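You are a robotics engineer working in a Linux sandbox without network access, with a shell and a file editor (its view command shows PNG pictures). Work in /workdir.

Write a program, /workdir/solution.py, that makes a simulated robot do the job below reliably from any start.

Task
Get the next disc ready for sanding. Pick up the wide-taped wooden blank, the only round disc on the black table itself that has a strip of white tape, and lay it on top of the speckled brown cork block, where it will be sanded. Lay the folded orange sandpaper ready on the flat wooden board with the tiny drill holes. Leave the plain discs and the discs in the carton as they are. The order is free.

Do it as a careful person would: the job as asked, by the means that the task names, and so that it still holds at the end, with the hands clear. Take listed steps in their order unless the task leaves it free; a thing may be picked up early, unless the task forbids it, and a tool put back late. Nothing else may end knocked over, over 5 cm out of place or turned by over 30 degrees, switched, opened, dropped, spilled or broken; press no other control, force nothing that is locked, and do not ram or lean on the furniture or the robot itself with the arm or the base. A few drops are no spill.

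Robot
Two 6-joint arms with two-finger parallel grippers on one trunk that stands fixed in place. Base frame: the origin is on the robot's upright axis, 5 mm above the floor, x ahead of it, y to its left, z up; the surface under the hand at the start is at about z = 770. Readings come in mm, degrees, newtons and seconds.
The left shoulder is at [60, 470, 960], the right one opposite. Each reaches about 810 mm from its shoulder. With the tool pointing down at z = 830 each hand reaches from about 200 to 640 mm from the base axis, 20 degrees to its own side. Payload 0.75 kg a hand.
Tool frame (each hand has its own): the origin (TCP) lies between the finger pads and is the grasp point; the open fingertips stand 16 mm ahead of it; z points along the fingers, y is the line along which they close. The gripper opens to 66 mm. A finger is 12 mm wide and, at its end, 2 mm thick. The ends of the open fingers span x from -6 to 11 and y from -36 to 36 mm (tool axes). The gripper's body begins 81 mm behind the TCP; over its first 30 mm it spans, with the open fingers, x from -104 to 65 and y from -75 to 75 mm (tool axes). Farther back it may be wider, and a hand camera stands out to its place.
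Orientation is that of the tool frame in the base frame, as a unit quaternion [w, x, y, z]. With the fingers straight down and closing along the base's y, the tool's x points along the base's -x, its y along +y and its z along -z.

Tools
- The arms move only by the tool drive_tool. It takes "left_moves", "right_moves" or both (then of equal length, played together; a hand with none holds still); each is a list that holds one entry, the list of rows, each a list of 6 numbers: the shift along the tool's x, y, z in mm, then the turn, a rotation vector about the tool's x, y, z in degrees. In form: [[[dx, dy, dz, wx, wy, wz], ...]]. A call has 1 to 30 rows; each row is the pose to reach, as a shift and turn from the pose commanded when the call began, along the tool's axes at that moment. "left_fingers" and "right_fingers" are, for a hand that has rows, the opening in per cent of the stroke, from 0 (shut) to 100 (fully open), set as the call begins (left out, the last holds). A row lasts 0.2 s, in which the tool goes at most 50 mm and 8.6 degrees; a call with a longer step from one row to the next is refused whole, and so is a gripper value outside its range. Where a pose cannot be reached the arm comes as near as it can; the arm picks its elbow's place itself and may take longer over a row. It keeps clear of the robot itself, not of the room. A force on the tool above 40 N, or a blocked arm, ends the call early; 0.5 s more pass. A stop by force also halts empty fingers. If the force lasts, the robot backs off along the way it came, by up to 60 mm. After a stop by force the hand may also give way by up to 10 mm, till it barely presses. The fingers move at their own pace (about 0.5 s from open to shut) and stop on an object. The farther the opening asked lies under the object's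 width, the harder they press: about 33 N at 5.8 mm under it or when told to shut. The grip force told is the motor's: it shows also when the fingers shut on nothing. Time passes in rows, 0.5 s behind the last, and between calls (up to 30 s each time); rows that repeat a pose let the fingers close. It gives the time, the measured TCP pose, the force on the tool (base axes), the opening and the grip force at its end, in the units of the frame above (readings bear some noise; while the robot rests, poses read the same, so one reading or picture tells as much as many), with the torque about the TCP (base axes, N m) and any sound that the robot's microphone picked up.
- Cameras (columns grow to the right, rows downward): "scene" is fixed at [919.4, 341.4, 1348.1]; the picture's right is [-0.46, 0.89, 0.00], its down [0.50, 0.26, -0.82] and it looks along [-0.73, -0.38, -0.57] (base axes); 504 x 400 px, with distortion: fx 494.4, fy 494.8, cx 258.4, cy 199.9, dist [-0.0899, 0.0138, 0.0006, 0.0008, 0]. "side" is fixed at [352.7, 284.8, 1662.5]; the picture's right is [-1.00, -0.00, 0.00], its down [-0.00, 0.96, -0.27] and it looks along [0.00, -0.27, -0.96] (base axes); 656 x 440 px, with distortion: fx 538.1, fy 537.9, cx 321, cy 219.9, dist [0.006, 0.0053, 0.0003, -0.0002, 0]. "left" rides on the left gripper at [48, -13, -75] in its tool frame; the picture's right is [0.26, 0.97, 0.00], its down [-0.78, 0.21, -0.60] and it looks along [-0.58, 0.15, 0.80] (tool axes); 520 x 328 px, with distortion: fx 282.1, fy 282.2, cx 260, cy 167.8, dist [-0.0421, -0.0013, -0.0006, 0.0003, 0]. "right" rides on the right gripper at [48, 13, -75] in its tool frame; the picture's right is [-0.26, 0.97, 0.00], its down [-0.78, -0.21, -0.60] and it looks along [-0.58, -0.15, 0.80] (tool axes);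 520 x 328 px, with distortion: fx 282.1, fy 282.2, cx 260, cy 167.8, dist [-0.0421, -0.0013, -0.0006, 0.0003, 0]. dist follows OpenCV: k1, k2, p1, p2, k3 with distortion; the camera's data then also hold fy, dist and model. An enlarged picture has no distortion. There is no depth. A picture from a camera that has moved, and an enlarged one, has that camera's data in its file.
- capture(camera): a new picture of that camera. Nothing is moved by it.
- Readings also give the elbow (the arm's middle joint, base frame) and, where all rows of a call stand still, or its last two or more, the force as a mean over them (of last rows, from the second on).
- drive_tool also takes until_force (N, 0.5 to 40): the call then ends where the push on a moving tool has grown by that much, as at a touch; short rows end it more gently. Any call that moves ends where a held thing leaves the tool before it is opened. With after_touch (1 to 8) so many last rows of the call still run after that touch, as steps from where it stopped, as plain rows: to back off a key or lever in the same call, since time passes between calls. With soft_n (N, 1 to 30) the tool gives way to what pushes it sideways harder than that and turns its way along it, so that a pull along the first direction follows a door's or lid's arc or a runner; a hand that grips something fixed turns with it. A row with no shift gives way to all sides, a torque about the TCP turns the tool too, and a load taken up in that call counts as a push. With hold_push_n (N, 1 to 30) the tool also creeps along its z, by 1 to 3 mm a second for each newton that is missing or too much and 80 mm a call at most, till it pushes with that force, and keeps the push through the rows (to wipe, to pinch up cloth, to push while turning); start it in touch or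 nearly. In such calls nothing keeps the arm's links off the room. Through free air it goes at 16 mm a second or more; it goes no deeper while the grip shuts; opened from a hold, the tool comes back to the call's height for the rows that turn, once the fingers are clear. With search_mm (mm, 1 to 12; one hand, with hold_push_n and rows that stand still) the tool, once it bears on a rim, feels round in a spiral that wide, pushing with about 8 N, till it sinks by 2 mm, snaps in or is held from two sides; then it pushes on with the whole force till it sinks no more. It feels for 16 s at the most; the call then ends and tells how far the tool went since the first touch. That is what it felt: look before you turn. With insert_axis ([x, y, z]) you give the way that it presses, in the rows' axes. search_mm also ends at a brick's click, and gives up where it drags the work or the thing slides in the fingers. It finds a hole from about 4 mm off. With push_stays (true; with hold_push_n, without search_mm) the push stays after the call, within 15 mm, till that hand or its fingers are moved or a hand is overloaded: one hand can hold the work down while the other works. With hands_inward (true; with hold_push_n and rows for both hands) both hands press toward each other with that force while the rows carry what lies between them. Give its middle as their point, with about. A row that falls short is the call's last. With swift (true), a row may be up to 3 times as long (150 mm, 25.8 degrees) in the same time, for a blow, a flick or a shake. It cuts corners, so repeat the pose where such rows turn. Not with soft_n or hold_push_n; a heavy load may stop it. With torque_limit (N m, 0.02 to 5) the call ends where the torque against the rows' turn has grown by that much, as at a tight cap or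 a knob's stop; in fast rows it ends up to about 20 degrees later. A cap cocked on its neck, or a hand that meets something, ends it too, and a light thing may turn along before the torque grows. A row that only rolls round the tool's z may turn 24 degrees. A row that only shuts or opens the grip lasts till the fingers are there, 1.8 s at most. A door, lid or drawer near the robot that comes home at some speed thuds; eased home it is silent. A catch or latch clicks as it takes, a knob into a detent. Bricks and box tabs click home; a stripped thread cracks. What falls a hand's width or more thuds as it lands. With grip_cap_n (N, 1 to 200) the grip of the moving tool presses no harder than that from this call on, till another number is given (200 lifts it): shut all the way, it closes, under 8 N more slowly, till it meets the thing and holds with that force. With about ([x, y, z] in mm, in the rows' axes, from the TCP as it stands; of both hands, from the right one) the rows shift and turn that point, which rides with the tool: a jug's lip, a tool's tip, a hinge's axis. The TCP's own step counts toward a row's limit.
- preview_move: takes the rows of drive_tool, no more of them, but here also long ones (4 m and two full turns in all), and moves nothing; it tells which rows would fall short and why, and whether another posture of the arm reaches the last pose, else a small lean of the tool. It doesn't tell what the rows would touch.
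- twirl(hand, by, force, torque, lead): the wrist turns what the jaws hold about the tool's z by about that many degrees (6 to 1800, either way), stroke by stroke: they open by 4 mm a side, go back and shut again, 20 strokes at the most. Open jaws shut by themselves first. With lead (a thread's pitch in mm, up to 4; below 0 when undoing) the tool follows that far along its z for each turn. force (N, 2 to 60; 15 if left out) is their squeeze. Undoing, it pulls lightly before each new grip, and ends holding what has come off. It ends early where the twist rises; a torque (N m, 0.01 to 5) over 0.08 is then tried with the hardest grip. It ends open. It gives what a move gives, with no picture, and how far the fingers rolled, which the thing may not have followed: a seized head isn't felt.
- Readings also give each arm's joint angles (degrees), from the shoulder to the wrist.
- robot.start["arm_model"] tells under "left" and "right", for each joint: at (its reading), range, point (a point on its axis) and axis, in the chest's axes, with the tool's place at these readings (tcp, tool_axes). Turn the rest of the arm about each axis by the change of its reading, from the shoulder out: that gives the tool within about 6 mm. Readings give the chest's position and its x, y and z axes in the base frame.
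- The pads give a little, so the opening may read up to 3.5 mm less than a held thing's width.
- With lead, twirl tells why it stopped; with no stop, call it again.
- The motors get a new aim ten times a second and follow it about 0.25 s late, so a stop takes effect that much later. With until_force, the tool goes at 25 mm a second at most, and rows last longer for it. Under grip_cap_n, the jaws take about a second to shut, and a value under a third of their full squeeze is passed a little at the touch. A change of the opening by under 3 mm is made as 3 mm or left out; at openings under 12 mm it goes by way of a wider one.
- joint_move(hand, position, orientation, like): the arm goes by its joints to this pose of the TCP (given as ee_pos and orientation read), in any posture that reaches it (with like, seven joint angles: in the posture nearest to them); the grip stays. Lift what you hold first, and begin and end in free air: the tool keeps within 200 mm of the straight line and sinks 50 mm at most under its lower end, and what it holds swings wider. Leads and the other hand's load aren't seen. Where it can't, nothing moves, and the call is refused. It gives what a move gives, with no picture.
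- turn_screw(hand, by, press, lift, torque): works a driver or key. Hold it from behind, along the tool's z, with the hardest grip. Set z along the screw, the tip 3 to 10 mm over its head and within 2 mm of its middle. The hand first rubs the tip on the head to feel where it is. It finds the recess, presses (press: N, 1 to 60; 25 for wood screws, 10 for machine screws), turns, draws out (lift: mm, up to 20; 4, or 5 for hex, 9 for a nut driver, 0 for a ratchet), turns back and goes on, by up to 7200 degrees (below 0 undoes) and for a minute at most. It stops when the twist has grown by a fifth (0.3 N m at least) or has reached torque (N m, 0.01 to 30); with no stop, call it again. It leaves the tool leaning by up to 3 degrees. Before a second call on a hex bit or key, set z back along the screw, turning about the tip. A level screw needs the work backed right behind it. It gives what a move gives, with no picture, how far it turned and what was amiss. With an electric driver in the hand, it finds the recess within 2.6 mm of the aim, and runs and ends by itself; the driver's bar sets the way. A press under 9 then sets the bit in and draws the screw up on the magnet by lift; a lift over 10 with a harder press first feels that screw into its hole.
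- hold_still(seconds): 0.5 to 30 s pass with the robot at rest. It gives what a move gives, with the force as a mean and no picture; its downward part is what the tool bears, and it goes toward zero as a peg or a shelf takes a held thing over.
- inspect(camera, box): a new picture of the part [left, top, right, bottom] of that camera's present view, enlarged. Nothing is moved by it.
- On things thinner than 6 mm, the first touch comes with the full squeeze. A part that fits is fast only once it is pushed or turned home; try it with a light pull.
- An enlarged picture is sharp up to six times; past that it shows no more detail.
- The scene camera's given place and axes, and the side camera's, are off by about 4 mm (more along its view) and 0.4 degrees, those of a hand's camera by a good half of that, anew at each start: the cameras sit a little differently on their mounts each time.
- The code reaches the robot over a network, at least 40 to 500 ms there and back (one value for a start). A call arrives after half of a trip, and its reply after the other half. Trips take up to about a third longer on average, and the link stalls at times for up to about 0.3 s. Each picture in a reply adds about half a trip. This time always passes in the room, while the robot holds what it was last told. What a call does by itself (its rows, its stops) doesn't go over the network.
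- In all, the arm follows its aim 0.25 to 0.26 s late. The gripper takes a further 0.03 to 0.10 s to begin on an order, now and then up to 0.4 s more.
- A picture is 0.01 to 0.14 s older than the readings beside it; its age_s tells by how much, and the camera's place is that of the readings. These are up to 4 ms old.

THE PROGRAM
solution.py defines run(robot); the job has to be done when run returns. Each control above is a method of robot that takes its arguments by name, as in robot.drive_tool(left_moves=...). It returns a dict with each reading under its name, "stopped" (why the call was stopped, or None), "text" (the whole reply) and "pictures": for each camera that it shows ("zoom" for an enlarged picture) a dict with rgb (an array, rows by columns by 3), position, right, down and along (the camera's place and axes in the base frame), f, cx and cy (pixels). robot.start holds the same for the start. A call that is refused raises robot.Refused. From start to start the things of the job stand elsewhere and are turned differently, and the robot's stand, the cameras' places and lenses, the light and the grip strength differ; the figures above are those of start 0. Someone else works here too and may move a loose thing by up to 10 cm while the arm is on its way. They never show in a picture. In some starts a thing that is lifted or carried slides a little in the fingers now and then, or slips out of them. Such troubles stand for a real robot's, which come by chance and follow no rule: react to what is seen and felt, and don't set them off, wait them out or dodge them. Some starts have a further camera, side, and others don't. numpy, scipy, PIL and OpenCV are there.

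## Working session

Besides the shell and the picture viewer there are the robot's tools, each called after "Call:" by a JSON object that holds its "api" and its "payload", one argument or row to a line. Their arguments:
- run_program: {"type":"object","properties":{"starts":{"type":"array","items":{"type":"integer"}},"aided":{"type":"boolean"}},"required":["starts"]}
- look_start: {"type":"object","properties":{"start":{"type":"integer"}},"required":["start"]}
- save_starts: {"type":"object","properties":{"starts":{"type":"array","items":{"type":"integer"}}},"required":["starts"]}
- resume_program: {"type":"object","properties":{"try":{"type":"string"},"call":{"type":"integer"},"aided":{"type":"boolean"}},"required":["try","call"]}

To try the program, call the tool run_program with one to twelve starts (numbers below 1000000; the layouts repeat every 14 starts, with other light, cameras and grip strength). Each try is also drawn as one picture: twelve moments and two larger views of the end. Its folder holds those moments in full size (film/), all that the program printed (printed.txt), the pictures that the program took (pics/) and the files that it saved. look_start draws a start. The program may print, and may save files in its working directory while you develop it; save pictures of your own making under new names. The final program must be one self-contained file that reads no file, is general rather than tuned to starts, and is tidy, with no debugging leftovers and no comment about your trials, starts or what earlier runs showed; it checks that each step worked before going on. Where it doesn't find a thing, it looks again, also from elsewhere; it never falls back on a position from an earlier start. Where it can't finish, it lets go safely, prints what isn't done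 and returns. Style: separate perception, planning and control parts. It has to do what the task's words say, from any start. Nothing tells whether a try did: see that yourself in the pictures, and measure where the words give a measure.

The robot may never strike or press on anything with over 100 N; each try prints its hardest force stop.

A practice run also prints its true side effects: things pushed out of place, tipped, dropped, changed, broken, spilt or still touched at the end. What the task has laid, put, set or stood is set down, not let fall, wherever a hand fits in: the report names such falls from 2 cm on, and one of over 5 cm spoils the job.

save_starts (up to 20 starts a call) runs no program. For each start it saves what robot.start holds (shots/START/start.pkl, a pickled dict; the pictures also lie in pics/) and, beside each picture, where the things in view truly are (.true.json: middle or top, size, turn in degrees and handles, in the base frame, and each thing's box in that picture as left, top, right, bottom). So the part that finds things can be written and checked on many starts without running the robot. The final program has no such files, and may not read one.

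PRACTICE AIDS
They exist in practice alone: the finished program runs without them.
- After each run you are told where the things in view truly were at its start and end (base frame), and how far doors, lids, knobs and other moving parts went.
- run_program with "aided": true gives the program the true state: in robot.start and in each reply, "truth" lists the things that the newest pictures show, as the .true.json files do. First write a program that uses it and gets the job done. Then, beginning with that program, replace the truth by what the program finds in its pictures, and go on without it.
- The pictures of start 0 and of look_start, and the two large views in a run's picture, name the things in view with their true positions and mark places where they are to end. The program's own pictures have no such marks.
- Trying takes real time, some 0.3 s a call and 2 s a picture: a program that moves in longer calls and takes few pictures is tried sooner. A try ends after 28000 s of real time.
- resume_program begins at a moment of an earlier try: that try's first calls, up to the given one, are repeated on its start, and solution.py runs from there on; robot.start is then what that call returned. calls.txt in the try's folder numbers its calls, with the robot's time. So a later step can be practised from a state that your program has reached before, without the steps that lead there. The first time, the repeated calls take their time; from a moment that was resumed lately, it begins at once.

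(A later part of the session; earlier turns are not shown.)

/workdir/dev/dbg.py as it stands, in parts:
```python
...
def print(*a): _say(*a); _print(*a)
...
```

Call:
{"api": "run_program", "payload": {
  "starts": [107835,932548,395369,70206,159121,797144,768753]
}}

```text
start 107835: the program ran to its end; ended at 84 s after 57 calls; force stops 0; side effects: none; picture: runs/021_start107835/film.png
truly, at the start (base frame, mm): wide-taped wooden blank middle [419.0, -11.0, 783.0], turned -84.0 degrees; sanding block middle [319.0, 165.0, 796.0], turned -28.0 degrees; folded sandpaper middle [587.0, -80.0, 792.0], its own corners [[549.0, -65.0, 782.0], [551.0, -73.0, 813.0], [612.0, -53.0, 813.0], [610.0, -45.0, 782.0]], 53% lying open; scrap backing board top [363.0, -178.0, 799.0], turned 96.0 degrees; scrap backing board middle [363.0, -178.0, 790.0], turned 96.0 degrees; white tape strip middle [416.0, -10.0, 785.0], turned -80.0 degrees; white tape strip middle [540.0, -260.0, 862.0], turned -16.0 degrees; sanded wooden disc middle [536.0, 156.0, 783.0], turned -84.0 degrees; sanded wooden disc middle [541.0, 170.0, 790.0], turned -84.0 degrees; sanded wooden disc middle [543.0, 140.0, 786.0], turned -84.0 degrees; wooden key fob middle [511.0, -287.0, 846.0], turned -67.0 degrees; wooden blank middle [537.0, -230.0, 836.0], turned 15.0 degrees; narrow-taped wooden blank middle [544.0, -267.0, 859.0], turned -82.0 degrees; sanded wooden disc middle [557.0, 164.0, 793.0], turned -84.0 degrees; sanded wooden disc middle [546.0, 189.0, 786.0], turned -84.0 degrees; sanded wooden disc middle [565.0, 119.0, 788.0], turned -84.0 degrees
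truly, at the end (base frame, mm): wide-taped wooden blank middle [318.0, 164.0, 813.0], turned -81.0 degrees; sanding block middle [319.0, 164.0, 796.0], turned -28.0 degrees; folded sandpaper middle [360.0, -185.0, 810.0], its own corners [[341.0, -148.0, 800.0], [338.0, -156.0, 831.0], [396.0, -182.0, 831.0], [400.0, -174.0, 800.0]], 54% lying open; scrap backing board top [363.0, -178.0, 799.0], turned 96.0 degrees; drill battery middle [272.0, 456.0, 817.0], turned -84.0 degrees; cordless drill middle [368.0, 436.0, 821.0], turned -84.0 degrees; drill trigger middle [394.0, 467.0, 818.0], slid to -0.0 (shut 0.0, open 8.0); black cash book cover middle [338.0, 490.0, 789.0], turned to -0.0 degrees (shut 0.0, open 175.0); black cash book middle [338.0, 488.0, 786.0], turned -83.0 degrees; drill direction switch middle [410.0, 447.0, 822.0], slid to 3.0 (shut -3.0, open 3.0); drill torque collar middle [442.0, 489.0, 819.0], turned to 288.0 degrees (shut 0.0, open 288.0); chuck sleeve middle [444.0, 520.0, 819.0], turned to 0.0 degrees (shut 0.0, open 180.0); patterned exercise book cover middle [413.0, 494.0, 793.0], turned to -0.0 degrees (shut 0.0, open 175.0); patterned exercise book middle [413.0, 492.0, 791.0], turned -81.0 degrees; stapled order booklet middle [423.0, 466.0, 782.0], turned -77.0 degrees; drill speed slider middle [471.0, 450.0, 819.0], slid to 0.0 (shut 0.0, open 10.0)
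truly, parts that move: drill trigger slides from 0 (shut) to 8 (open) mm: -0 at the start, -0 to -0 on the way, -0 at the end; black cash book cover turns from 0 (shut) to 175 (open) degrees: -0 at the start, -0 to -0 on the way, -0 at the end; drill direction switch slides from -3 (shut) to 3 (open) mm: 3 at the start, 3 to 3 on the way, 3 at the end; drill torque collar turns from 0 (shut) to 288 (open) degrees: 288 at the start, 288 to 288 on the way, 288 at the end; chuck sleeve turns from 0 (shut) to 180 (open) degrees: 0 at the start, 0 to 0 on the way, 0 at the end; patterned exercise book cover turns from 0 (shut) to 175 (open) degrees: -0 at the start, -0 to -0 on the way, -0 at the end; drill speed slider slides from 0 (shut) to 10 (open) mm: 0 at the start, 0 to 0 on the way, 0 at the end; drill chuck turns from 0 (shut) to 360 (open) degrees: 0 at the start, 0 to 0 on the way, 0 at the end
Done: the taped disc lies on the cork block and the sandpaper on the drilled board.

start 932548: the program ran to its end; ended at 84 s after 53 calls; force stops 0; side effects: none; picture: runs/021_start932548/film.png
truly, at the start (base frame, mm): wide-taped wooden blank middle [408.0, 78.0, 780.0], turned -84.0 degrees; sanding block middle [297.0, 160.0, 793.0], turned -111.0 degrees; folded sandpaper middle [576.0, 10.0, 788.0], its own corners [[538.0, 25.0, 778.0], [540.0, 17.0, 809.0], [601.0, 37.0, 809.0], [598.0, 45.0, 778.0]], 53% lying open; scrap backing board top [444.0, -36.0, 796.0], turned 6.0 degrees; white tape strip middle [405.0, 80.0, 781.0], turned -80.0 degrees; sanded wooden disc middle [531.0, 230.0, 783.0], turned -84.0 degrees; sanded wooden disc middle [524.0, 246.0, 780.0], turned -84.0 degrees; sanded wooden disc middle [529.0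, 260.0, 786.0], turned -84.0 degrees; sanded wooden disc middle [545.0, 254.0, 790.0], turned -83.0 degrees; sanded wooden disc middle [534.0, 279.0, 783.0], turned -84.0 degrees; sanded wooden disc middle [553.0, 209.0, 784.0], turned -84.0 degrees; scrap backing board middle [444.0, -36.0, 787.0], turned 6.0 degrees; sanded wooden disc middle [588.0, 245.0, 786.0], turned -84.0 degrees; sanded wooden disc middle [574.0, 277.0, 780.0], turned -84.0 degrees; sanded wooden disc middle [585.0, 271.0, 783.0], turned -84.0 degrees; wooden key fob middle [500.0, -197.0, 843.0], turned -67.0 degrees
truly, at the end (base frame, mm): wide-taped wooden blank middle [297.0, 157.0, 810.0], turned -96.0 degrees; sanding block middle [297.0, 158.0, 793.0], turned -111.0 degrees; folded sandpaper middle [443.0, -35.0, 806.0], its own corners [[409.0, -13.0, 796.0], [410.0, -21.0, 827.0], [473.0, -14.0, 827.0], [472.0, -5.0, 796.0]], 51% lying open; scrap backing board top [444.0, -36.0, 796.0], turned 6.0 degrees; drill battery middle [259.0, 545.0, 814.0], turned -84.0 degrees; cordless drill middle [355.0, 525.0, 817.0], turned -84.0 degrees; drill direction switch middle [397.0, 537.0, 818.0], slid to 3.0 (shut -3.0, open 3.0); drill trigger middle [381.0, 557.0, 815.0], slid to -0.0 (shut 0.0, open 8.0); black cash book cover middle [325.0, 579.0, 785.0], turned to -0.0 degrees (shut 0.0, open 175.0); black cash book middle [325.0, 578.0, 782.0], turned -83.0 degrees; drill torque collar middle [429.0, 579.0, 815.0], turned to 288.0 degrees (shut 0.0, open 288.0); drill speed slider middle [458.0, 540.0, 816.0], slid to 0.0 (shut 0.0, open 10.0); patterned exercise book cover middle [400.0, 583.0, 789.0], turned to -0.0 degrees (shut 0.0, open 175.0); patterned exercise book middle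 [400.0, 582.0, 787.0], turned -81.0 degrees; stapled order booklet middle [410.0, 556.0, 779.0], turned -77.0 degrees; chuck sleeve middle [431.0, 610.0, 816.0], turned to 0.0 degrees (shut 0.0, open 180.0)
truly, parts that move: drill direction switch slides from -3 (shut) to 3 (open) mm: 3 at the start, 3 to 3 on the way, 3 at the end; drill trigger slides from 0 (shut) to 8 (open) mm: -0 at the start, -0 to -0 on the way, -0 at the end; black cash book cover turns from 0 (shut) to 175 (open) degrees: -0 at the start, -0 to -0 on the way, -0 at the end; drill torque collar turns from 0 (shut) to 288 (open) degrees: 288 at the start, 288 to 288 on the way, 288 at the end; drill speed slider slides from 0 (shut) to 10 (open) mm: 0 at the start, 0 to 0 on the way, 0 at the end; patterned exercise book cover turns from 0 (shut) to 175 (open) degrees: -0 at the start, -0 to -0 on the way, -0 at the end; chuck sleeve turns from 0 (shut) to 180 (open) degrees: 0 at the start, 0 to 0 on the way, 0 at the end
Done: the taped disc lies on the cork block and the sandpaper on the drilled board.

start 395369: the program ran to its end; ended at 97 s after 53 calls; force stops 0; side effects: none; picture: runs/021_start395369/film.png
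truly, at the start (base frame, mm): wide-taped wooden blank middle [352.0, 44.0, 768.0], turned -90.0 degrees; sanding block middle [300.0, 253.0, 781.0], turned 86.0 degrees; folded sandpaper middle [513.0, -42.0, 777.0], its own corners [[476.0, -23.0, 767.0], [477.0, -31.0, 798.0], [540.0, -18.0, 798.0], [538.0, -9.0, 767.0]], 53% lying open; scrap backing board top [274.0, -87.0, 784.0], turned -147.0 degrees; white tape strip middle [447.0, -216.0, 847.0], turned -22.0 degrees; narrow-taped wooden blank middle [451.0, -224.0, 844.0], turned -87.0 degrees; wooden key fob middle [416.0, -240.0, 831.0], turned -73.0 degrees; wooden blank middle [447.0, -186.0, 821.0], turned 9.0 degrees; scrap backing board middle [274.0, -87.0, 775.0], turned -147.0 degrees; wooden blank middle [457.0, -235.0, 838.0], turned -49.0 degrees; wooden blank middle [466.0, -229.0, 838.0], turned -17.0 degrees; wooden blank middle [457.0, -197.0, 809.0], turned 5.0 degrees; wooden blank middle [496.0, -201.0, 842.0], turned 120.0 degrees; shrink-wrapped fob pack middle [410.0, -240.0, 799.0], turned -87.0 degrees; wooden blank middle [479.0, -230.0, 837.0], turned 48.0 degrees; wooden blank middle [478.0, -215.0, 827.0], turned -31.0 degrees
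truly, at the end (base frame, mm): wide-taped wooden blank middle [301.0, 253.0, 798.0], turned -93.0 degrees; sanding block middle [300.0, 253.0, 781.0], turned 86.0 degrees; folded sandpaper middle [273.0, -86.0, 795.0], its own corners [[257.0, -48.0, 785.0], [253.0, -56.0, 816.0], [309.0, -86.0, 816.0], [313.0, -79.0, 785.0]], 54% lying open; scrap backing board top [274.0, -87.0, 784.0], turned -147.0 degrees; drill battery middle [253.0, 524.0, 802.0], turned -90.0 degrees; cordless drill middle [346.0, 494.0, 806.0], turned -90.0 degrees; black cash book cover middle [322.0, 550.0, 774.0], turned to -0.0 degrees (shut 0.0, open 175.0); black cash book middle [322.0, 549.0, 771.0], turned -89.0 degrees; patterned exercise book cover middle [397.0, 547.0, 778.0], turned to -0.0 degrees (shut 0.0, open 175.0); patterned exercise book middle [397.0, 545.0, 776.0], turned -87.0 degrees; stapled order booklet middle [404.0, 518.0, 767.0], turned -83.0 degrees; white tape strip middle [298.0, 255.0, 800.0], turned -89.0 degrees; wooden key fob middle [416.0, -240.0, 831.0], turned -73.0 degrees; small tape roll middle [482.0, 414.0, 775.0], turned -90.0 degrees; shrink-wrapped fob pack middle [410.0, -240.0, 799.0], turned -87.0 degrees; narrow-taped wooden blank middle [451.0, -224.0, 844.0], turned -87.0 degrees
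truly, parts that move: drill trigger slides from 0 (shut) to 8 (open) mm: -0 at the start, -0 to -0 on the way, -0 at the end; drill direction switch slides from -3 (shut) to 3 (open) mm: 3 at the start, 3 to 3 on the way, 3 at the end; black cash book cover turns from 0 (shut) to 175 (open) degrees: -0 at the start, -0 to -0 on the way, -0 at the end; drill torque collar turns from 0 (shut) to 288 (open) degrees: 288 at the start, 288 to 288 on the way, 288 at the end; drill speed slider slides from 0 (shut) to 10 (open) mm: 0 at the start, 0 to 0 on the way, 0 at the end; patterned exercise book cover turns from 0 (shut) to 175 (open) degrees: -0 at the start, -0 to -0 on the way, -0 at the end; chuck sleeve turns from 0 (shut) to 180 (open) degrees: 0 at the start, 0 to 0 on the way, 0 at the end
Done: the taped disc lies on the cork block and the sandpaper on the drilled board.

start 70206: the program ran to its end; ended at 145 s after 85 calls; force stops 0; side effects: none; picture: runs/021_start70206/film.png
truly, at the start (base frame, mm): wide-taped wooden blank middle [420.0, 116.0, 782.0], turned -95.0 degrees; sanding block middle [319.0, 195.0, 796.0], turned 118.0 degrees; folded sandpaper middle [571.0, 16.0, 791.0], its own corners [[536.0, 38.0, 781.0], [537.0, 30.0, 812.0], [601.0, 38.0, 812.0], [600.0, 46.0, 781.0]], 53% lying open; scrap backing board top [309.0, -37.0, 799.0], turned 125.0 degrees; scrap backing board middle [309.0, -37.0, 790.0], turned 125.0 degrees; white tape strip middle [490.0, -151.0, 862.0], turned -27.0 degrees; wooden key fob middle [456.0, -172.0, 846.0], turned -78.0 degrees; wooden blank middle [493.0, -121.0, 835.0], turned 4.0 degrees; narrow-taped wooden blank middle [493.0, -159.0, 858.0], turned -93.0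 degrees; wooden blank middle [498.0, -171.0, 852.0], turned -55.0 degrees; wooden blank middle [507.0, -166.0, 853.0], turned -22.0 degrees; wooden blank middle [520.0, -153.0, 841.0], turned -36.0 degrees; wooden blank middle [519.0, -168.0, 852.0], turned 43.0 degrees; wooden blank middle [540.0, -141.0, 856.0], turned 115.0 degrees; white tape strip middle [417.0, 118.0, 784.0], turned -91.0 degrees; wooden blank middle [531.0, -160.0, 854.0], turned -18.0 degrees
truly, at the end (base frame, mm): wide-taped wooden blank middle [338.0, 152.0, 812.0], turned -100.0 degrees; sanding block middle [336.0, 154.0, 796.0], turned 117.0 degrees; folded sandpaper middle [311.0, -39.0, 809.0], its own corners [[293.0, -2.0, 799.0], [290.0, -9.0, 830.0], [347.0, -37.0, 830.0], [351.0, -29.0, 799.0]], 53% lying open; scrap backing board top [309.0, -37.0, 799.0], turned 125.0 degrees; cordless drill middle [456.0, 565.0, 820.0], turned -95.0 degrees; patterned exercise book cover middle [512.0, 613.0, 792.0], turned to -0.0 degrees (shut 0.0, open 175.0); patterned exercise book middle [512.0, 611.0, 790.0], turned -92.0 degrees; stapled order booklet middle [516.0, 584.0, 782.0], turned -89.0 degrees; white tape strip middle [336.0, 155.0, 814.0], turned -96.0 degrees; wooden key fob middle [456.0, -172.0, 846.0], turned -78.0 degrees; small tape roll middle [584.0, 472.0, 790.0], turned 85.0 degrees
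truly, parts that move: drill trigger slides from 0 (shut) to 8 (open) mm: -0 at the start, -0 to -0 on the way, -0 at the end; black cash book cover turns from 0 (shut) to 175 (open) degrees: -0 at the start, -0 to -0 on the way, -0 at the end; patterned exercise book cover turns from 0 (shut) to 175 (open) degrees: -0 at the start, -0 to -0 on the way, -0 at the end
Setback: a move ended early: stopped in row 7 (left hand): the held thing left the tool; the commanded pose is now the measured one.
Done: the taped disc lies on the cork block and the sandpaper on the drilled board.

start 159121: the program ran to its end; ended at 81 s after 53 calls; force stops 0; side effects: none; picture: runs/021_start159121/film.png
truly, at the start (base frame, mm): wide-taped wooden blank middle [380.0, 27.0, 774.0], turned -87.0 degrees; sanding block middle [323.0, 207.0, 787.0], turned 122.0 degrees; folded sandpaper middle [544.0, -52.0, 783.0], its own corners [[506.0, -35.0, 773.0], [508.0, -43.0, 804.0], [570.0, -26.0, 804.0], [568.0, -18.0, 773.0]], 53% lying open; scrap backing board top [362.0, -72.0, 790.0], turned -26.0 degrees; scrap backing board middle [362.0, -72.0, 781.0], turned -26.0 degrees; sanded wooden disc middle [513.0, 201.0, 781.0], turned -88.0 degrees; sanded wooden disc middle [506.0, 187.0, 774.0], turned -87.0 degrees; sanded wooden disc middle [513.0, 170.0, 777.0], turned -87.0 degrees; sanded wooden disc middle [529.0, 194.0, 784.0], turned -87.0 degrees; sanded wooden disc middle [519.0, 220.0, 777.0], turned -87.0 degrees; white tape strip middle [485.0, -229.0, 853.0], turned -20.0 degrees; wooden blank middle [473.0, -199.0, 818.0], turned 99.0 degrees; wooden key fob middle [455.0, -254.0, 837.0], turned -70.0 degrees; wooden blank middle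 [484.0, -198.0, 827.0], turned 12.0 degrees; sanded wooden disc middle [534.0, 149.0, 779.0], turned -88.0 degrees; narrow-taped wooden blank middle [489.0, -236.0, 850.0], turned -85.0 degrees
truly, at the end (base frame, mm): wide-taped wooden blank middle [328.0, 206.0, 804.0], turned -85.0 degrees; sanding block middle [324.0, 207.0, 787.0], turned 122.0 degrees; folded sandpaper middle [362.0, -73.0, 801.0], its own corners [[333.0, -44.0, 791.0], [332.0, -52.0, 822.0], [395.0, -59.0, 822.0], [396.0, -50.0, 791.0]], 53% lying open; scrap backing board top [362.0, -72.0, 790.0], turned -26.0 degrees; drill battery middle [261.0, 503.0, 808.0], turned -87.0 degrees; cordless drill middle [356.0, 477.0, 812.0], turned -87.0 degrees; black cash book cover middle [329.0, 532.0, 780.0], turned to -0.0 degrees (shut 0.0, open 175.0); black cash book middle [329.0, 531.0, 777.0], turned -87.0 degrees; drill torque collar middle [434.0, 526.0, 810.0], turned to 288.0 degrees (shut 0.0, open 288.0); patterned exercise book cover middle [405.0, 532.0, 784.0], turned to -0.0 degrees (shut 0.0, open 175.0); patterned exercise book middle [405.0, 530.0, 782.0], turned -84.0 degrees; chuck sleeve middle [437.0, 556.0, 810.0], turned to 0.0 degrees (shut 0.0, open 180.0); drill speed slider middle [460.0, 485.0, 810.0], slid to 0.0 (shut 0.0, open 10.0); stapled order booklet middle [413.0, 503.0, 773.0], turned -81.0 degrees; white tape strip middle [325.0, 208.0, 806.0], turned -81.0 degrees; paper receipt middle [484.0, 540.0, 785.0], its own corners [[459.0, 582.0, 784.0], [463.0, 497.0, 784.0], [509.0, 499.0, 784.0], [505.0, 584.0, 784.0]], 100% lying open
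truly, parts that move: black cash book cover turns from 0 (shut) to 175 (open) degrees: -0 at the start, -0 to -0 on the way, -0 at the end; drill torque collar turns from 0 (shut) to 288 (open) degrees: 288 at the start, 288 to 288 on the way, 288 at the end; patterned exercise book cover turns from 0 (shut) to 175 (open) degrees: -0 at the start, -0 to -0 on the way, -0 at the end; chuck sleeve turns from 0 (shut) to 180 (open) degrees: 0 at the start, 0 to 0 on the way, 0 at the end; drill speed slider slides from 0 (shut) to 10 (open) mm: 0 at the start, 0 to 0 on the way, 0 at the end; drill trigger slides from 0 (shut) to 8 (open) mm: -0 at the start, -0 to -0 on the way, -0 at the end; drill direction switch slides from -3 (shut) to 3 (open) mm: 3 at the start, 3 to 3 on the way, 3 at the end
Done: the taped disc lies on the cork block and the sandpaper on the drilled board.

start 797144: the program ran to its end; ended at 83 s after 53 calls; force stops 0; side effects: none; picture: runs/021_start797144/film.png
truly, at the start (base frame, mm): wide-taped wooden blank middle [417.0, -4.0, 779.0], turned -84.0 degrees; sanding block middle [414.0, 136.0, 793.0], turned -155.0 degrees; folded sandpaper middle [584.0, -72.0, 788.0], its own corners [[546.0, -57.0, 778.0], [548.0, -65.0, 809.0], [609.0, -46.0, 809.0], [607.0, -38.0, 778.0]], 53% lying open; scrap backing board top [428.0, -121.0, 796.0], turned 90.0 degrees; white tape strip middle [413.0, -2.0, 781.0], turned -80.0 degrees; white tape strip middle [537.0, -252.0, 858.0], turned -16.0 degrees; wooden key fob middle [508.0, -279.0, 842.0], turned -67.0 degrees; narrow-taped wooden blank middle [541.0, -260.0, 855.0], turned -82.0 degrees; wooden blank middle [534.0, -222.0, 832.0], turned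 15.0 degrees; wooden blank middle [523.0, -224.0, 823.0], turned 102.0 degrees; wooden blank middle [549.0, -270.0, 849.0], turned -44.0 degrees; sanded wooden disc middle [540.0, 147.0, 782.0], turned -84.0 degrees; sanded wooden disc middle [533.0, 164.0, 779.0], turned -84.0 degrees; wooden blank middle [557.0, -263.0, 850.0], turned -11.0 degrees; wooden blank middle [533.0, -222.0, 823.0], turned -21.0 degrees; sanded wooden disc middle [538.0, 178.0, 786.0], turned -84.0 degrees
truly, at the end (base frame, mm): wide-taped wooden blank middle [414.0, 135.0, 809.0], turned -79.0 degrees; sanding block middle [416.0, 136.0, 793.0], turned -155.0 degrees; folded sandpaper middle [427.0, -120.0, 806.0], its own corners [[388.0, -108.0, 796.0], [391.0, -116.0, 827.0], [450.0, -91.0, 827.0], [447.0, -84.0, 796.0]], 52% lying open; scrap backing board top [428.0, -121.0, 796.0], turned 90.0 degrees; drill battery middle [269.0, 464.0, 813.0], turned -84.0 degrees; cordless drill middle [365.0, 444.0, 817.0], turned -84.0 degrees; drill trigger middle [392.0, 475.0, 814.0], slid to -0.0 (shut 0.0, open 8.0); black cash book cover middle [335.0, 498.0, 785.0], turned to -0.0 degrees (shut 0.0, open 175.0); drill direction switch middle [407.0, 455.0, 818.0], slid to 3.0 (shut -3.0, open 3.0); black cash book middle [335.0, 496.0, 782.0], turned -83.0 degrees; drill torque collar middle [439.0, 497.0, 815.0], turned to 288.0 degrees (shut 0.0, open 288.0); patterned exercise book cover middle [410.0, 501.0, 789.0], turned to -0.0 degrees (shut 0.0, open 175.0); chuck sleeve middle [441.0, 528.0, 815.0], turned to 0.0 degrees (shut 0.0, open 180.0); patterned exercise book middle [411.0, 500.0, 787.0], turned -81.0 degrees; drill speed slider middle [468.0, 458.0, 815.0],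 slid to 0.0 (shut 0.0, open 10.0); stapled order booklet middle [420.0, 474.0, 778.0], turned -78.0 degrees
truly, parts that move: drill trigger slides from 0 (shut) to 8 (open) mm: -0 at the start, -0 to -0 on the way, -0 at the end; black cash book cover turns from 0 (shut) to 175 (open) degrees: -0 at the start, -0 to -0 on the way, -0 at the end; drill torque collar turns from 0 (shut) to 288 (open) degrees: 288 at the start, 288 to 288 on the way, 288 at the end; chuck sleeve turns from 0 (shut) to 180 (open) degrees: 0 at the start, 0 to 0 on the way, 0 at the end; patterned exercise book cover turns from 0 (shut) to 175 (open) degrees: -0 at the start, -0 to -0 on the way, -0 at the end; drill speed slider slides from 0 (shut) to 10 (open) mm: 0 at the start, 0 to 0 on the way, 0 at the end; drill direction switch slides from -3 (shut) to 3 (open) mm: 3 at the start, 3 to 3 on the way, 3 at the end
Done: the taped disc lies on the cork block and the sandpaper on the drilled board.

start 768753: the program ran to its end; ended at 84 s after 54 calls; force stops 0; side effects: none; picture: runs/021_start768753/film.png
truly, at the start (base frame, mm): wide-taped wooden blank middle [353.0, 16.0, 778.0], turned -89.0 degrees; sanding block middle [278.0, 252.0, 791.0], turned -108.0 degrees; folded sandpaper middle [514.0, -68.0, 786.0], its own corners [[477.0, -49.0, 776.0], [479.0, -58.0, 808.0], [541.0, -43.0, 808.0], [540.0, -35.0, 776.0]], 53% lying open; scrap backing board top [296.0, -147.0, 794.0], turned 100.0 degrees; scrap backing board middle [296.0, -147.0, 785.0], turned 100.0 degrees; white tape strip middle [350.0, 18.0, 779.0], turned -85.0 degrees; white tape strip middle [451.0, -243.0, 857.0], turned -21.0 degrees; sanded wooden disc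 middle [490.0, 186.0, 785.0], turned -89.0 degrees; sanded wooden disc middle [490.0, 155.0, 781.0], turned -89.0 degrees; sanded wooden disc middle [484.0, 172.0, 778.0], turned -89.0 degrees; wooden blank middle [451.0, -212.0, 831.0], turned 10.0 degrees; narrow-taped wooden blank middle [455.0, -250.0, 853.0], turned -87.0 degrees; sanded wooden disc middle [506.0, 178.0, 788.0], turned -89.0 degrees; sanded wooden disc middle [497.0, 204.0, 781.0], turned -89.0 degrees; sanded wooden disc middle [510.0, 133.0, 782.0], turned -90.0 degrees; wooden blank middle [461.0, -262.0, 848.0], turned -49.0 degrees
truly, at the end (base frame, mm): wide-taped wooden blank middle [280.0, 251.0, 808.0], turned -86.0 degrees; sanding block middle [275.0, 251.0, 791.0], turned -108.0 degrees; folded sandpaper middle [293.0, -143.0, 804.0], its own corners [[270.0, -108.0, 794.0], [268.0, -116.0, 826.0], [328.0, -136.0, 826.0], [331.0, -128.0, 794.0]], 53% lying open; scrap backing board top [296.0, -147.0, 794.0], turned 100.0 degrees; cordless drill middle [342.0, 466.0, 815.0], turned -89.0 degrees; patterned exercise book cover middle [392.0, 519.0, 788.0], turned to -0.0 degrees (shut 0.0, open 175.0); patterned exercise book middle [392.0, 518.0, 785.0], turned -86.0 degrees; white paper sheet middle [551.0, 474.0, 812.0], its own corners [[467.0, 470.0, 811.0], [503.0, 405.0, 811.0], [635.0, 477.0, 811.0], [599.0, 543.0, 811.0]], 100% lying open; stapled order booklet middle [399.0, 491.0, 777.0], turned -83.0 degrees; plastic document sleeve middle [584.0, 476.0, 810.0], turned -89.0 degrees; black cash book cover middle [316.0, 522.0, 784.0], turned to -0.0 degrees (shut 0.0, open 175.0); small tape roll middle [478.0, 387.0, 785.0], turned -89.0 degrees; black cash book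 middle [316.0, 521.0, 781.0], turned -88.0 degrees; drill battery middle [247.0, 495.0, 812.0], turned -89.0 degrees; pink document wallet middle [662.0, 459.0, 804.0], turned -91.0 degrees; drill bit block middle [467.0, 718.0, 788.0], turned -89.0 degrees
truly, parts that move: drill direction switch slides from -3 (shut) to 3 (open) mm: 3 at the start, 3 to 3 on the way, 3 at the end; drill torque collar turns from 0 (shut) to 288 (open) degrees: 288 at the start, 288 to 288 on the way, 288 at the end; drill speed slider slides from 0 (shut) to 10 (open) mm: 0 at the start, 0 to 0 on the way, 0 at the end; drill trigger slides from 0 (shut) to 8 (open) mm: -0 at the start, -0 to -0 on the way, -0 at the end; chuck sleeve turns from 0 (shut) to 180 (open) degrees: 0 at the start, 0 to 0 on the way, 0 at the end; patterned exercise book cover turns from 0 (shut) to 175 (open) degrees: -0 at the start, -0 to -0 on the way, -0 at the end; black cash book cover turns from 0 (shut) to 175 (open) degrees: -0 at the start, -0 to -0 on the way, -0 at the end
Done: the taped disc lies on the cork block and the sandpaper on the drilled board.
```

View /workdir/runs/020_start672440/film.png

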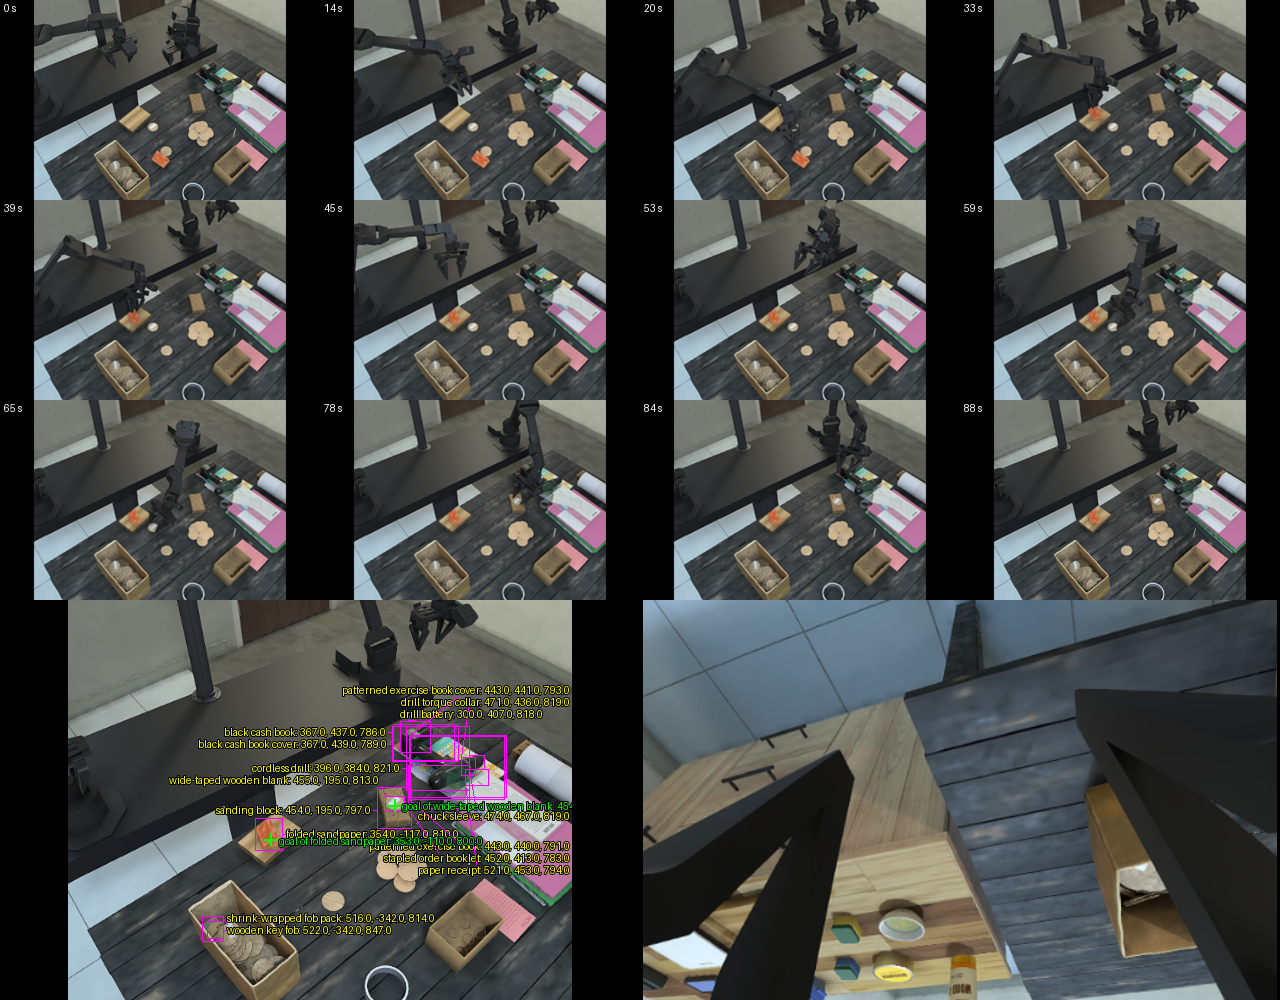

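View /workdir/runs/021_start70206/film.png

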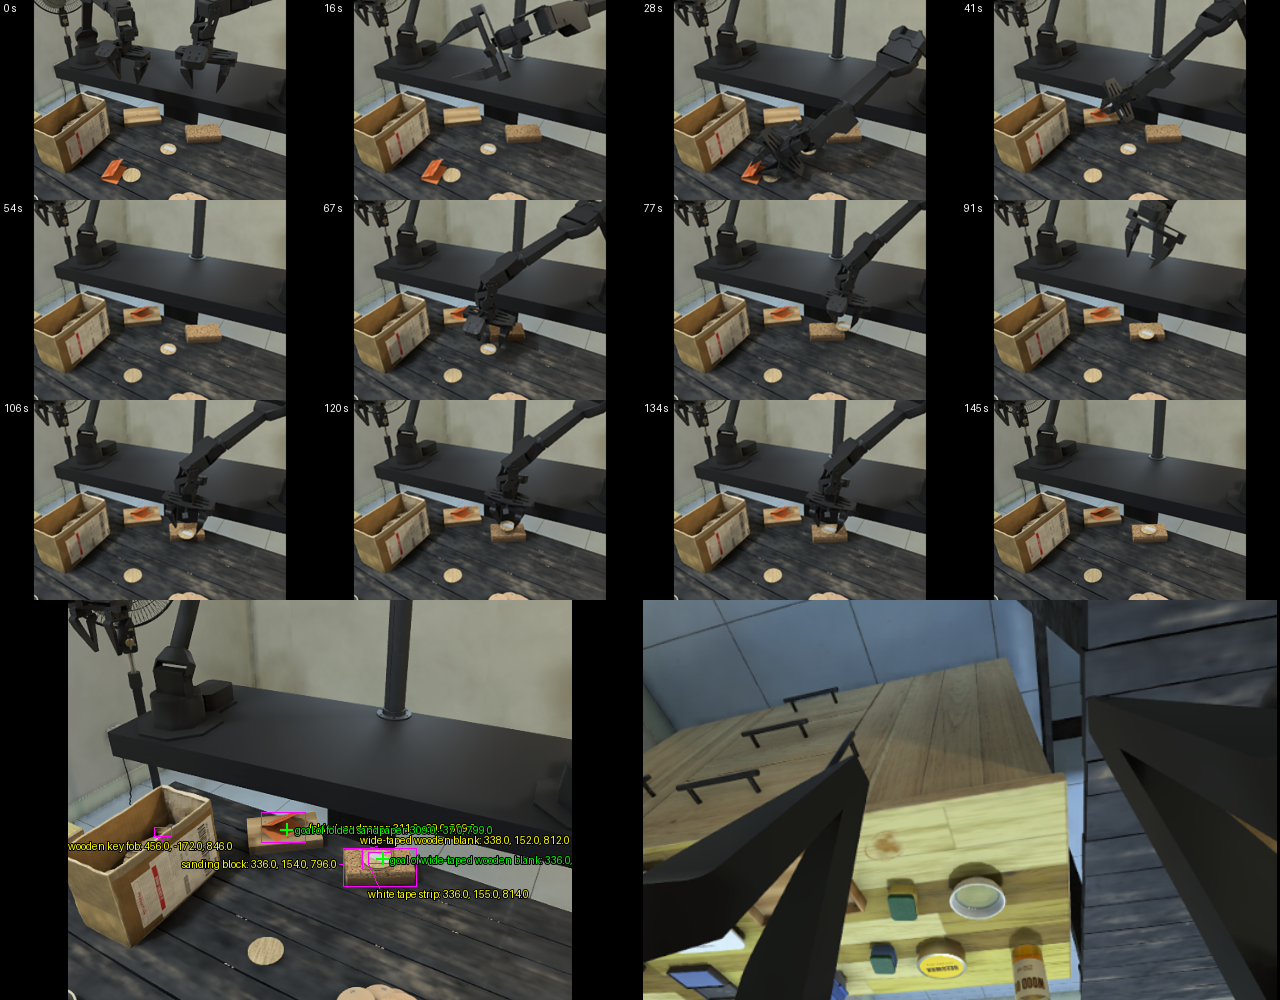

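```bash
cd /workdir/runs/021_start70206 && cut -c1-150 calls.txt; ls pics film; cat ../../dev/mont.py
```

```text
1 1.8 s joint_move
2 4.2 s joint_move
3 4.5 s inspect
4 5.0 s inspect
5 5.5 s inspect
6 6.0 s inspect
7 16.0 s joint_move
8 19.0 s drive_tool
9 19.4 s capture
10 20.1 s inspect
11 22.8 s drive_tool
12 23.1 s capture
13 25.2 s drive_tool
14 27.8 s drive_tool
15 29.5 s drive_tool
16 31.5 s drive_tool
17 35.7 s drive_tool
18 36.1 s inspect
19 36.6 s capture
20 39.0 s drive_tool
21 41.0 s drive_tool
22 43.0 s drive_tool
23 45.5 s drive_tool
24 48.1 s drive_tool
25 49.7 s drive_tool
26 54.1 s joint_move
27 54.4 s inspect
28 54.9 s inspect
29 55.4 s inspect
30 55.9 s inspect
31 60.1 s joint_move
32 63.2 s drive_tool
33 63.5 s capture
34 64.2 s inspect
35 66.8 s drive_tool
36 67.2 s capture
37 70.2 s drive_tool
38 71.9 s drive_tool
39 74.5 s drive_tool
40 77.3 s drive_tool
41 77.7 s inspect
42 79.5 s drive_tool
43 82.0 s drive_tool
44 84.3 s drive_tool
45 86.5 s drive_tool
46 89.2 s drive_tool
47 90.8 s drive_tool
48 92.7 s joint_move
49 93.0 s inspect
50 93.5 s inspect
51 94.0 s inspect
52 94.5 s inspect
53 99.7 s joint_move
54 102.7 s drive_tool
55 103.1 s capture
56 103.8 s inspect
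57 106.4 s drive_tool
58 106.8 s capture
59 108.8 s drive_tool
60 109.1 s capture
61 112.2 s drive_tool
62 113.8 s drive_tool
63 115.7 s drive_tool
64 117.5 s drive_tool
65 117.8 s inspect
66 119.6 s drive_tool
67 121.5 s drive_tool
68 121.8 s inspect
69 122.3 s inspect
70 122.8 s inspect
71 123.2 s inspect
72 125.2 s drive_tool
73 127.0 s drive_tool
74 127.3 s capture
75 129.5 s drive_tool
76 131.5 s drive_tool
77 133.8 s drive_tool
78 136.0 s drive_tool
79 138.7 s drive_tool
80 140.1 s drive_tool
81 142.9 s joint_move
82 143.2 s inspect
83 143.7 s inspect
84 144.2 s inspect
85 144.7 s inspect
film:
00_0s.png
01_16s.png
02_28s.png
03_41s.png
04_54s.png
05_67s.png
06_77s.png
07_91s.png
08_106s.png
09_120s.png
10_134s.png
11_145s.png

pics:
000_left.json
000_left.png
000_right.json
000_right.png
000_scene.json
000_scene.png
000_side.json
000_side.png
003_zoom.json
003_zoom.png
004_zoom.json
004_zoom.png
005_zoom.json
005_zoom.png
007_zoom.json
007_zoom.png
011_left.json
011_left.png
012_zoom.json
012_zoom.png
015_left.json
015_left.png
023_zoom.json
023_zoom.png
024_left.json
024_left.png
035_zoom.json
035_zoom.png
036_zoom.json
036_zoom.png
037_zoom.json
037_zoom.png
038_zoom.json
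038_zoom.png
042_left.json
042_left.png
043_zoom.json
043_zoom.png
046_left.json
046_left.png
053_zoom.json
053_zoom.png
063_zoom.json
063_zoom.png
064_zoom.json
064_zoom.png
065_zoom.json
065_zoom.png
066_zoom.json
066_zoom.png
070_left.json
070_left.png
071_zoom.json
071_zoom.png
074_left.json
074_left.png
076_left.json
076_left.png
082_zoom.json
082_zoom.png
086_zoom.json
086_zoom.png
087_zoom.json
087_zoom.png
088_zoom.json
088_zoom.png
089_zoom.json
089_zoom.png
093_left.json
093_left.png
103_zoom.json
103_zoom.png
104_zoom.json
104_zoom.png
105_zoom.json
105_zoom.png
106_zoom.json
106_zoom.png
import sys,cv2,numpy as np
def mont(ims,out,cols=3,labels=None):
    h=max(i.shape[0] for i in ims); w=max(i.shape[1] for i in ims)
    rows=(len(ims)+cols-1)//cols
    M=np.zeros((rows*h,cols*w,3),np.uint8)
    for k,i in enumerate(ims):
        if i.ndim==2: i=cv2.cvtColor(i,cv2.COLOR_GRAY2BGR)
        M[k//cols*h:k//cols*h+i.shape[0],k%cols*w:k%cols*w+i.shape[1]]=i
        if labels: cv2.putText(M,str(labels[k]),(k%cols*w+3,k//cols*h+14),0,0.5,(0,255,255),1)
    cv2.imwrite(out,M)
if __name__=='__main__':
    fs=sys.argv[3:]
    mont([cv2.imread(f) for f in fs],sys.argv[1],int(sys.argv[2]),[f.split('/')[-1] for f in fs])
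```

```bash
cd /workdir/runs/021_start70206 && python3 ../../dev/mont.py /tmp/m70206.png 3 pics/043_zoom.png pics/046_left.png film/05_67s.png pics/053_zoom.png pics/071_zoom.png pics/082_zoom.png && python3 -c "
import cv2; m=cv2.imread('/tmp/m70206.png'); print(m.shape); s=1500/m.shape[1]; cv2.imwrite('/tmp/m70206s.png',cv2.resize(m,None,fx=s,fy=s,interpolation=cv2.INTER_AREA))"
```

```text
(800, 1920, 3)
```

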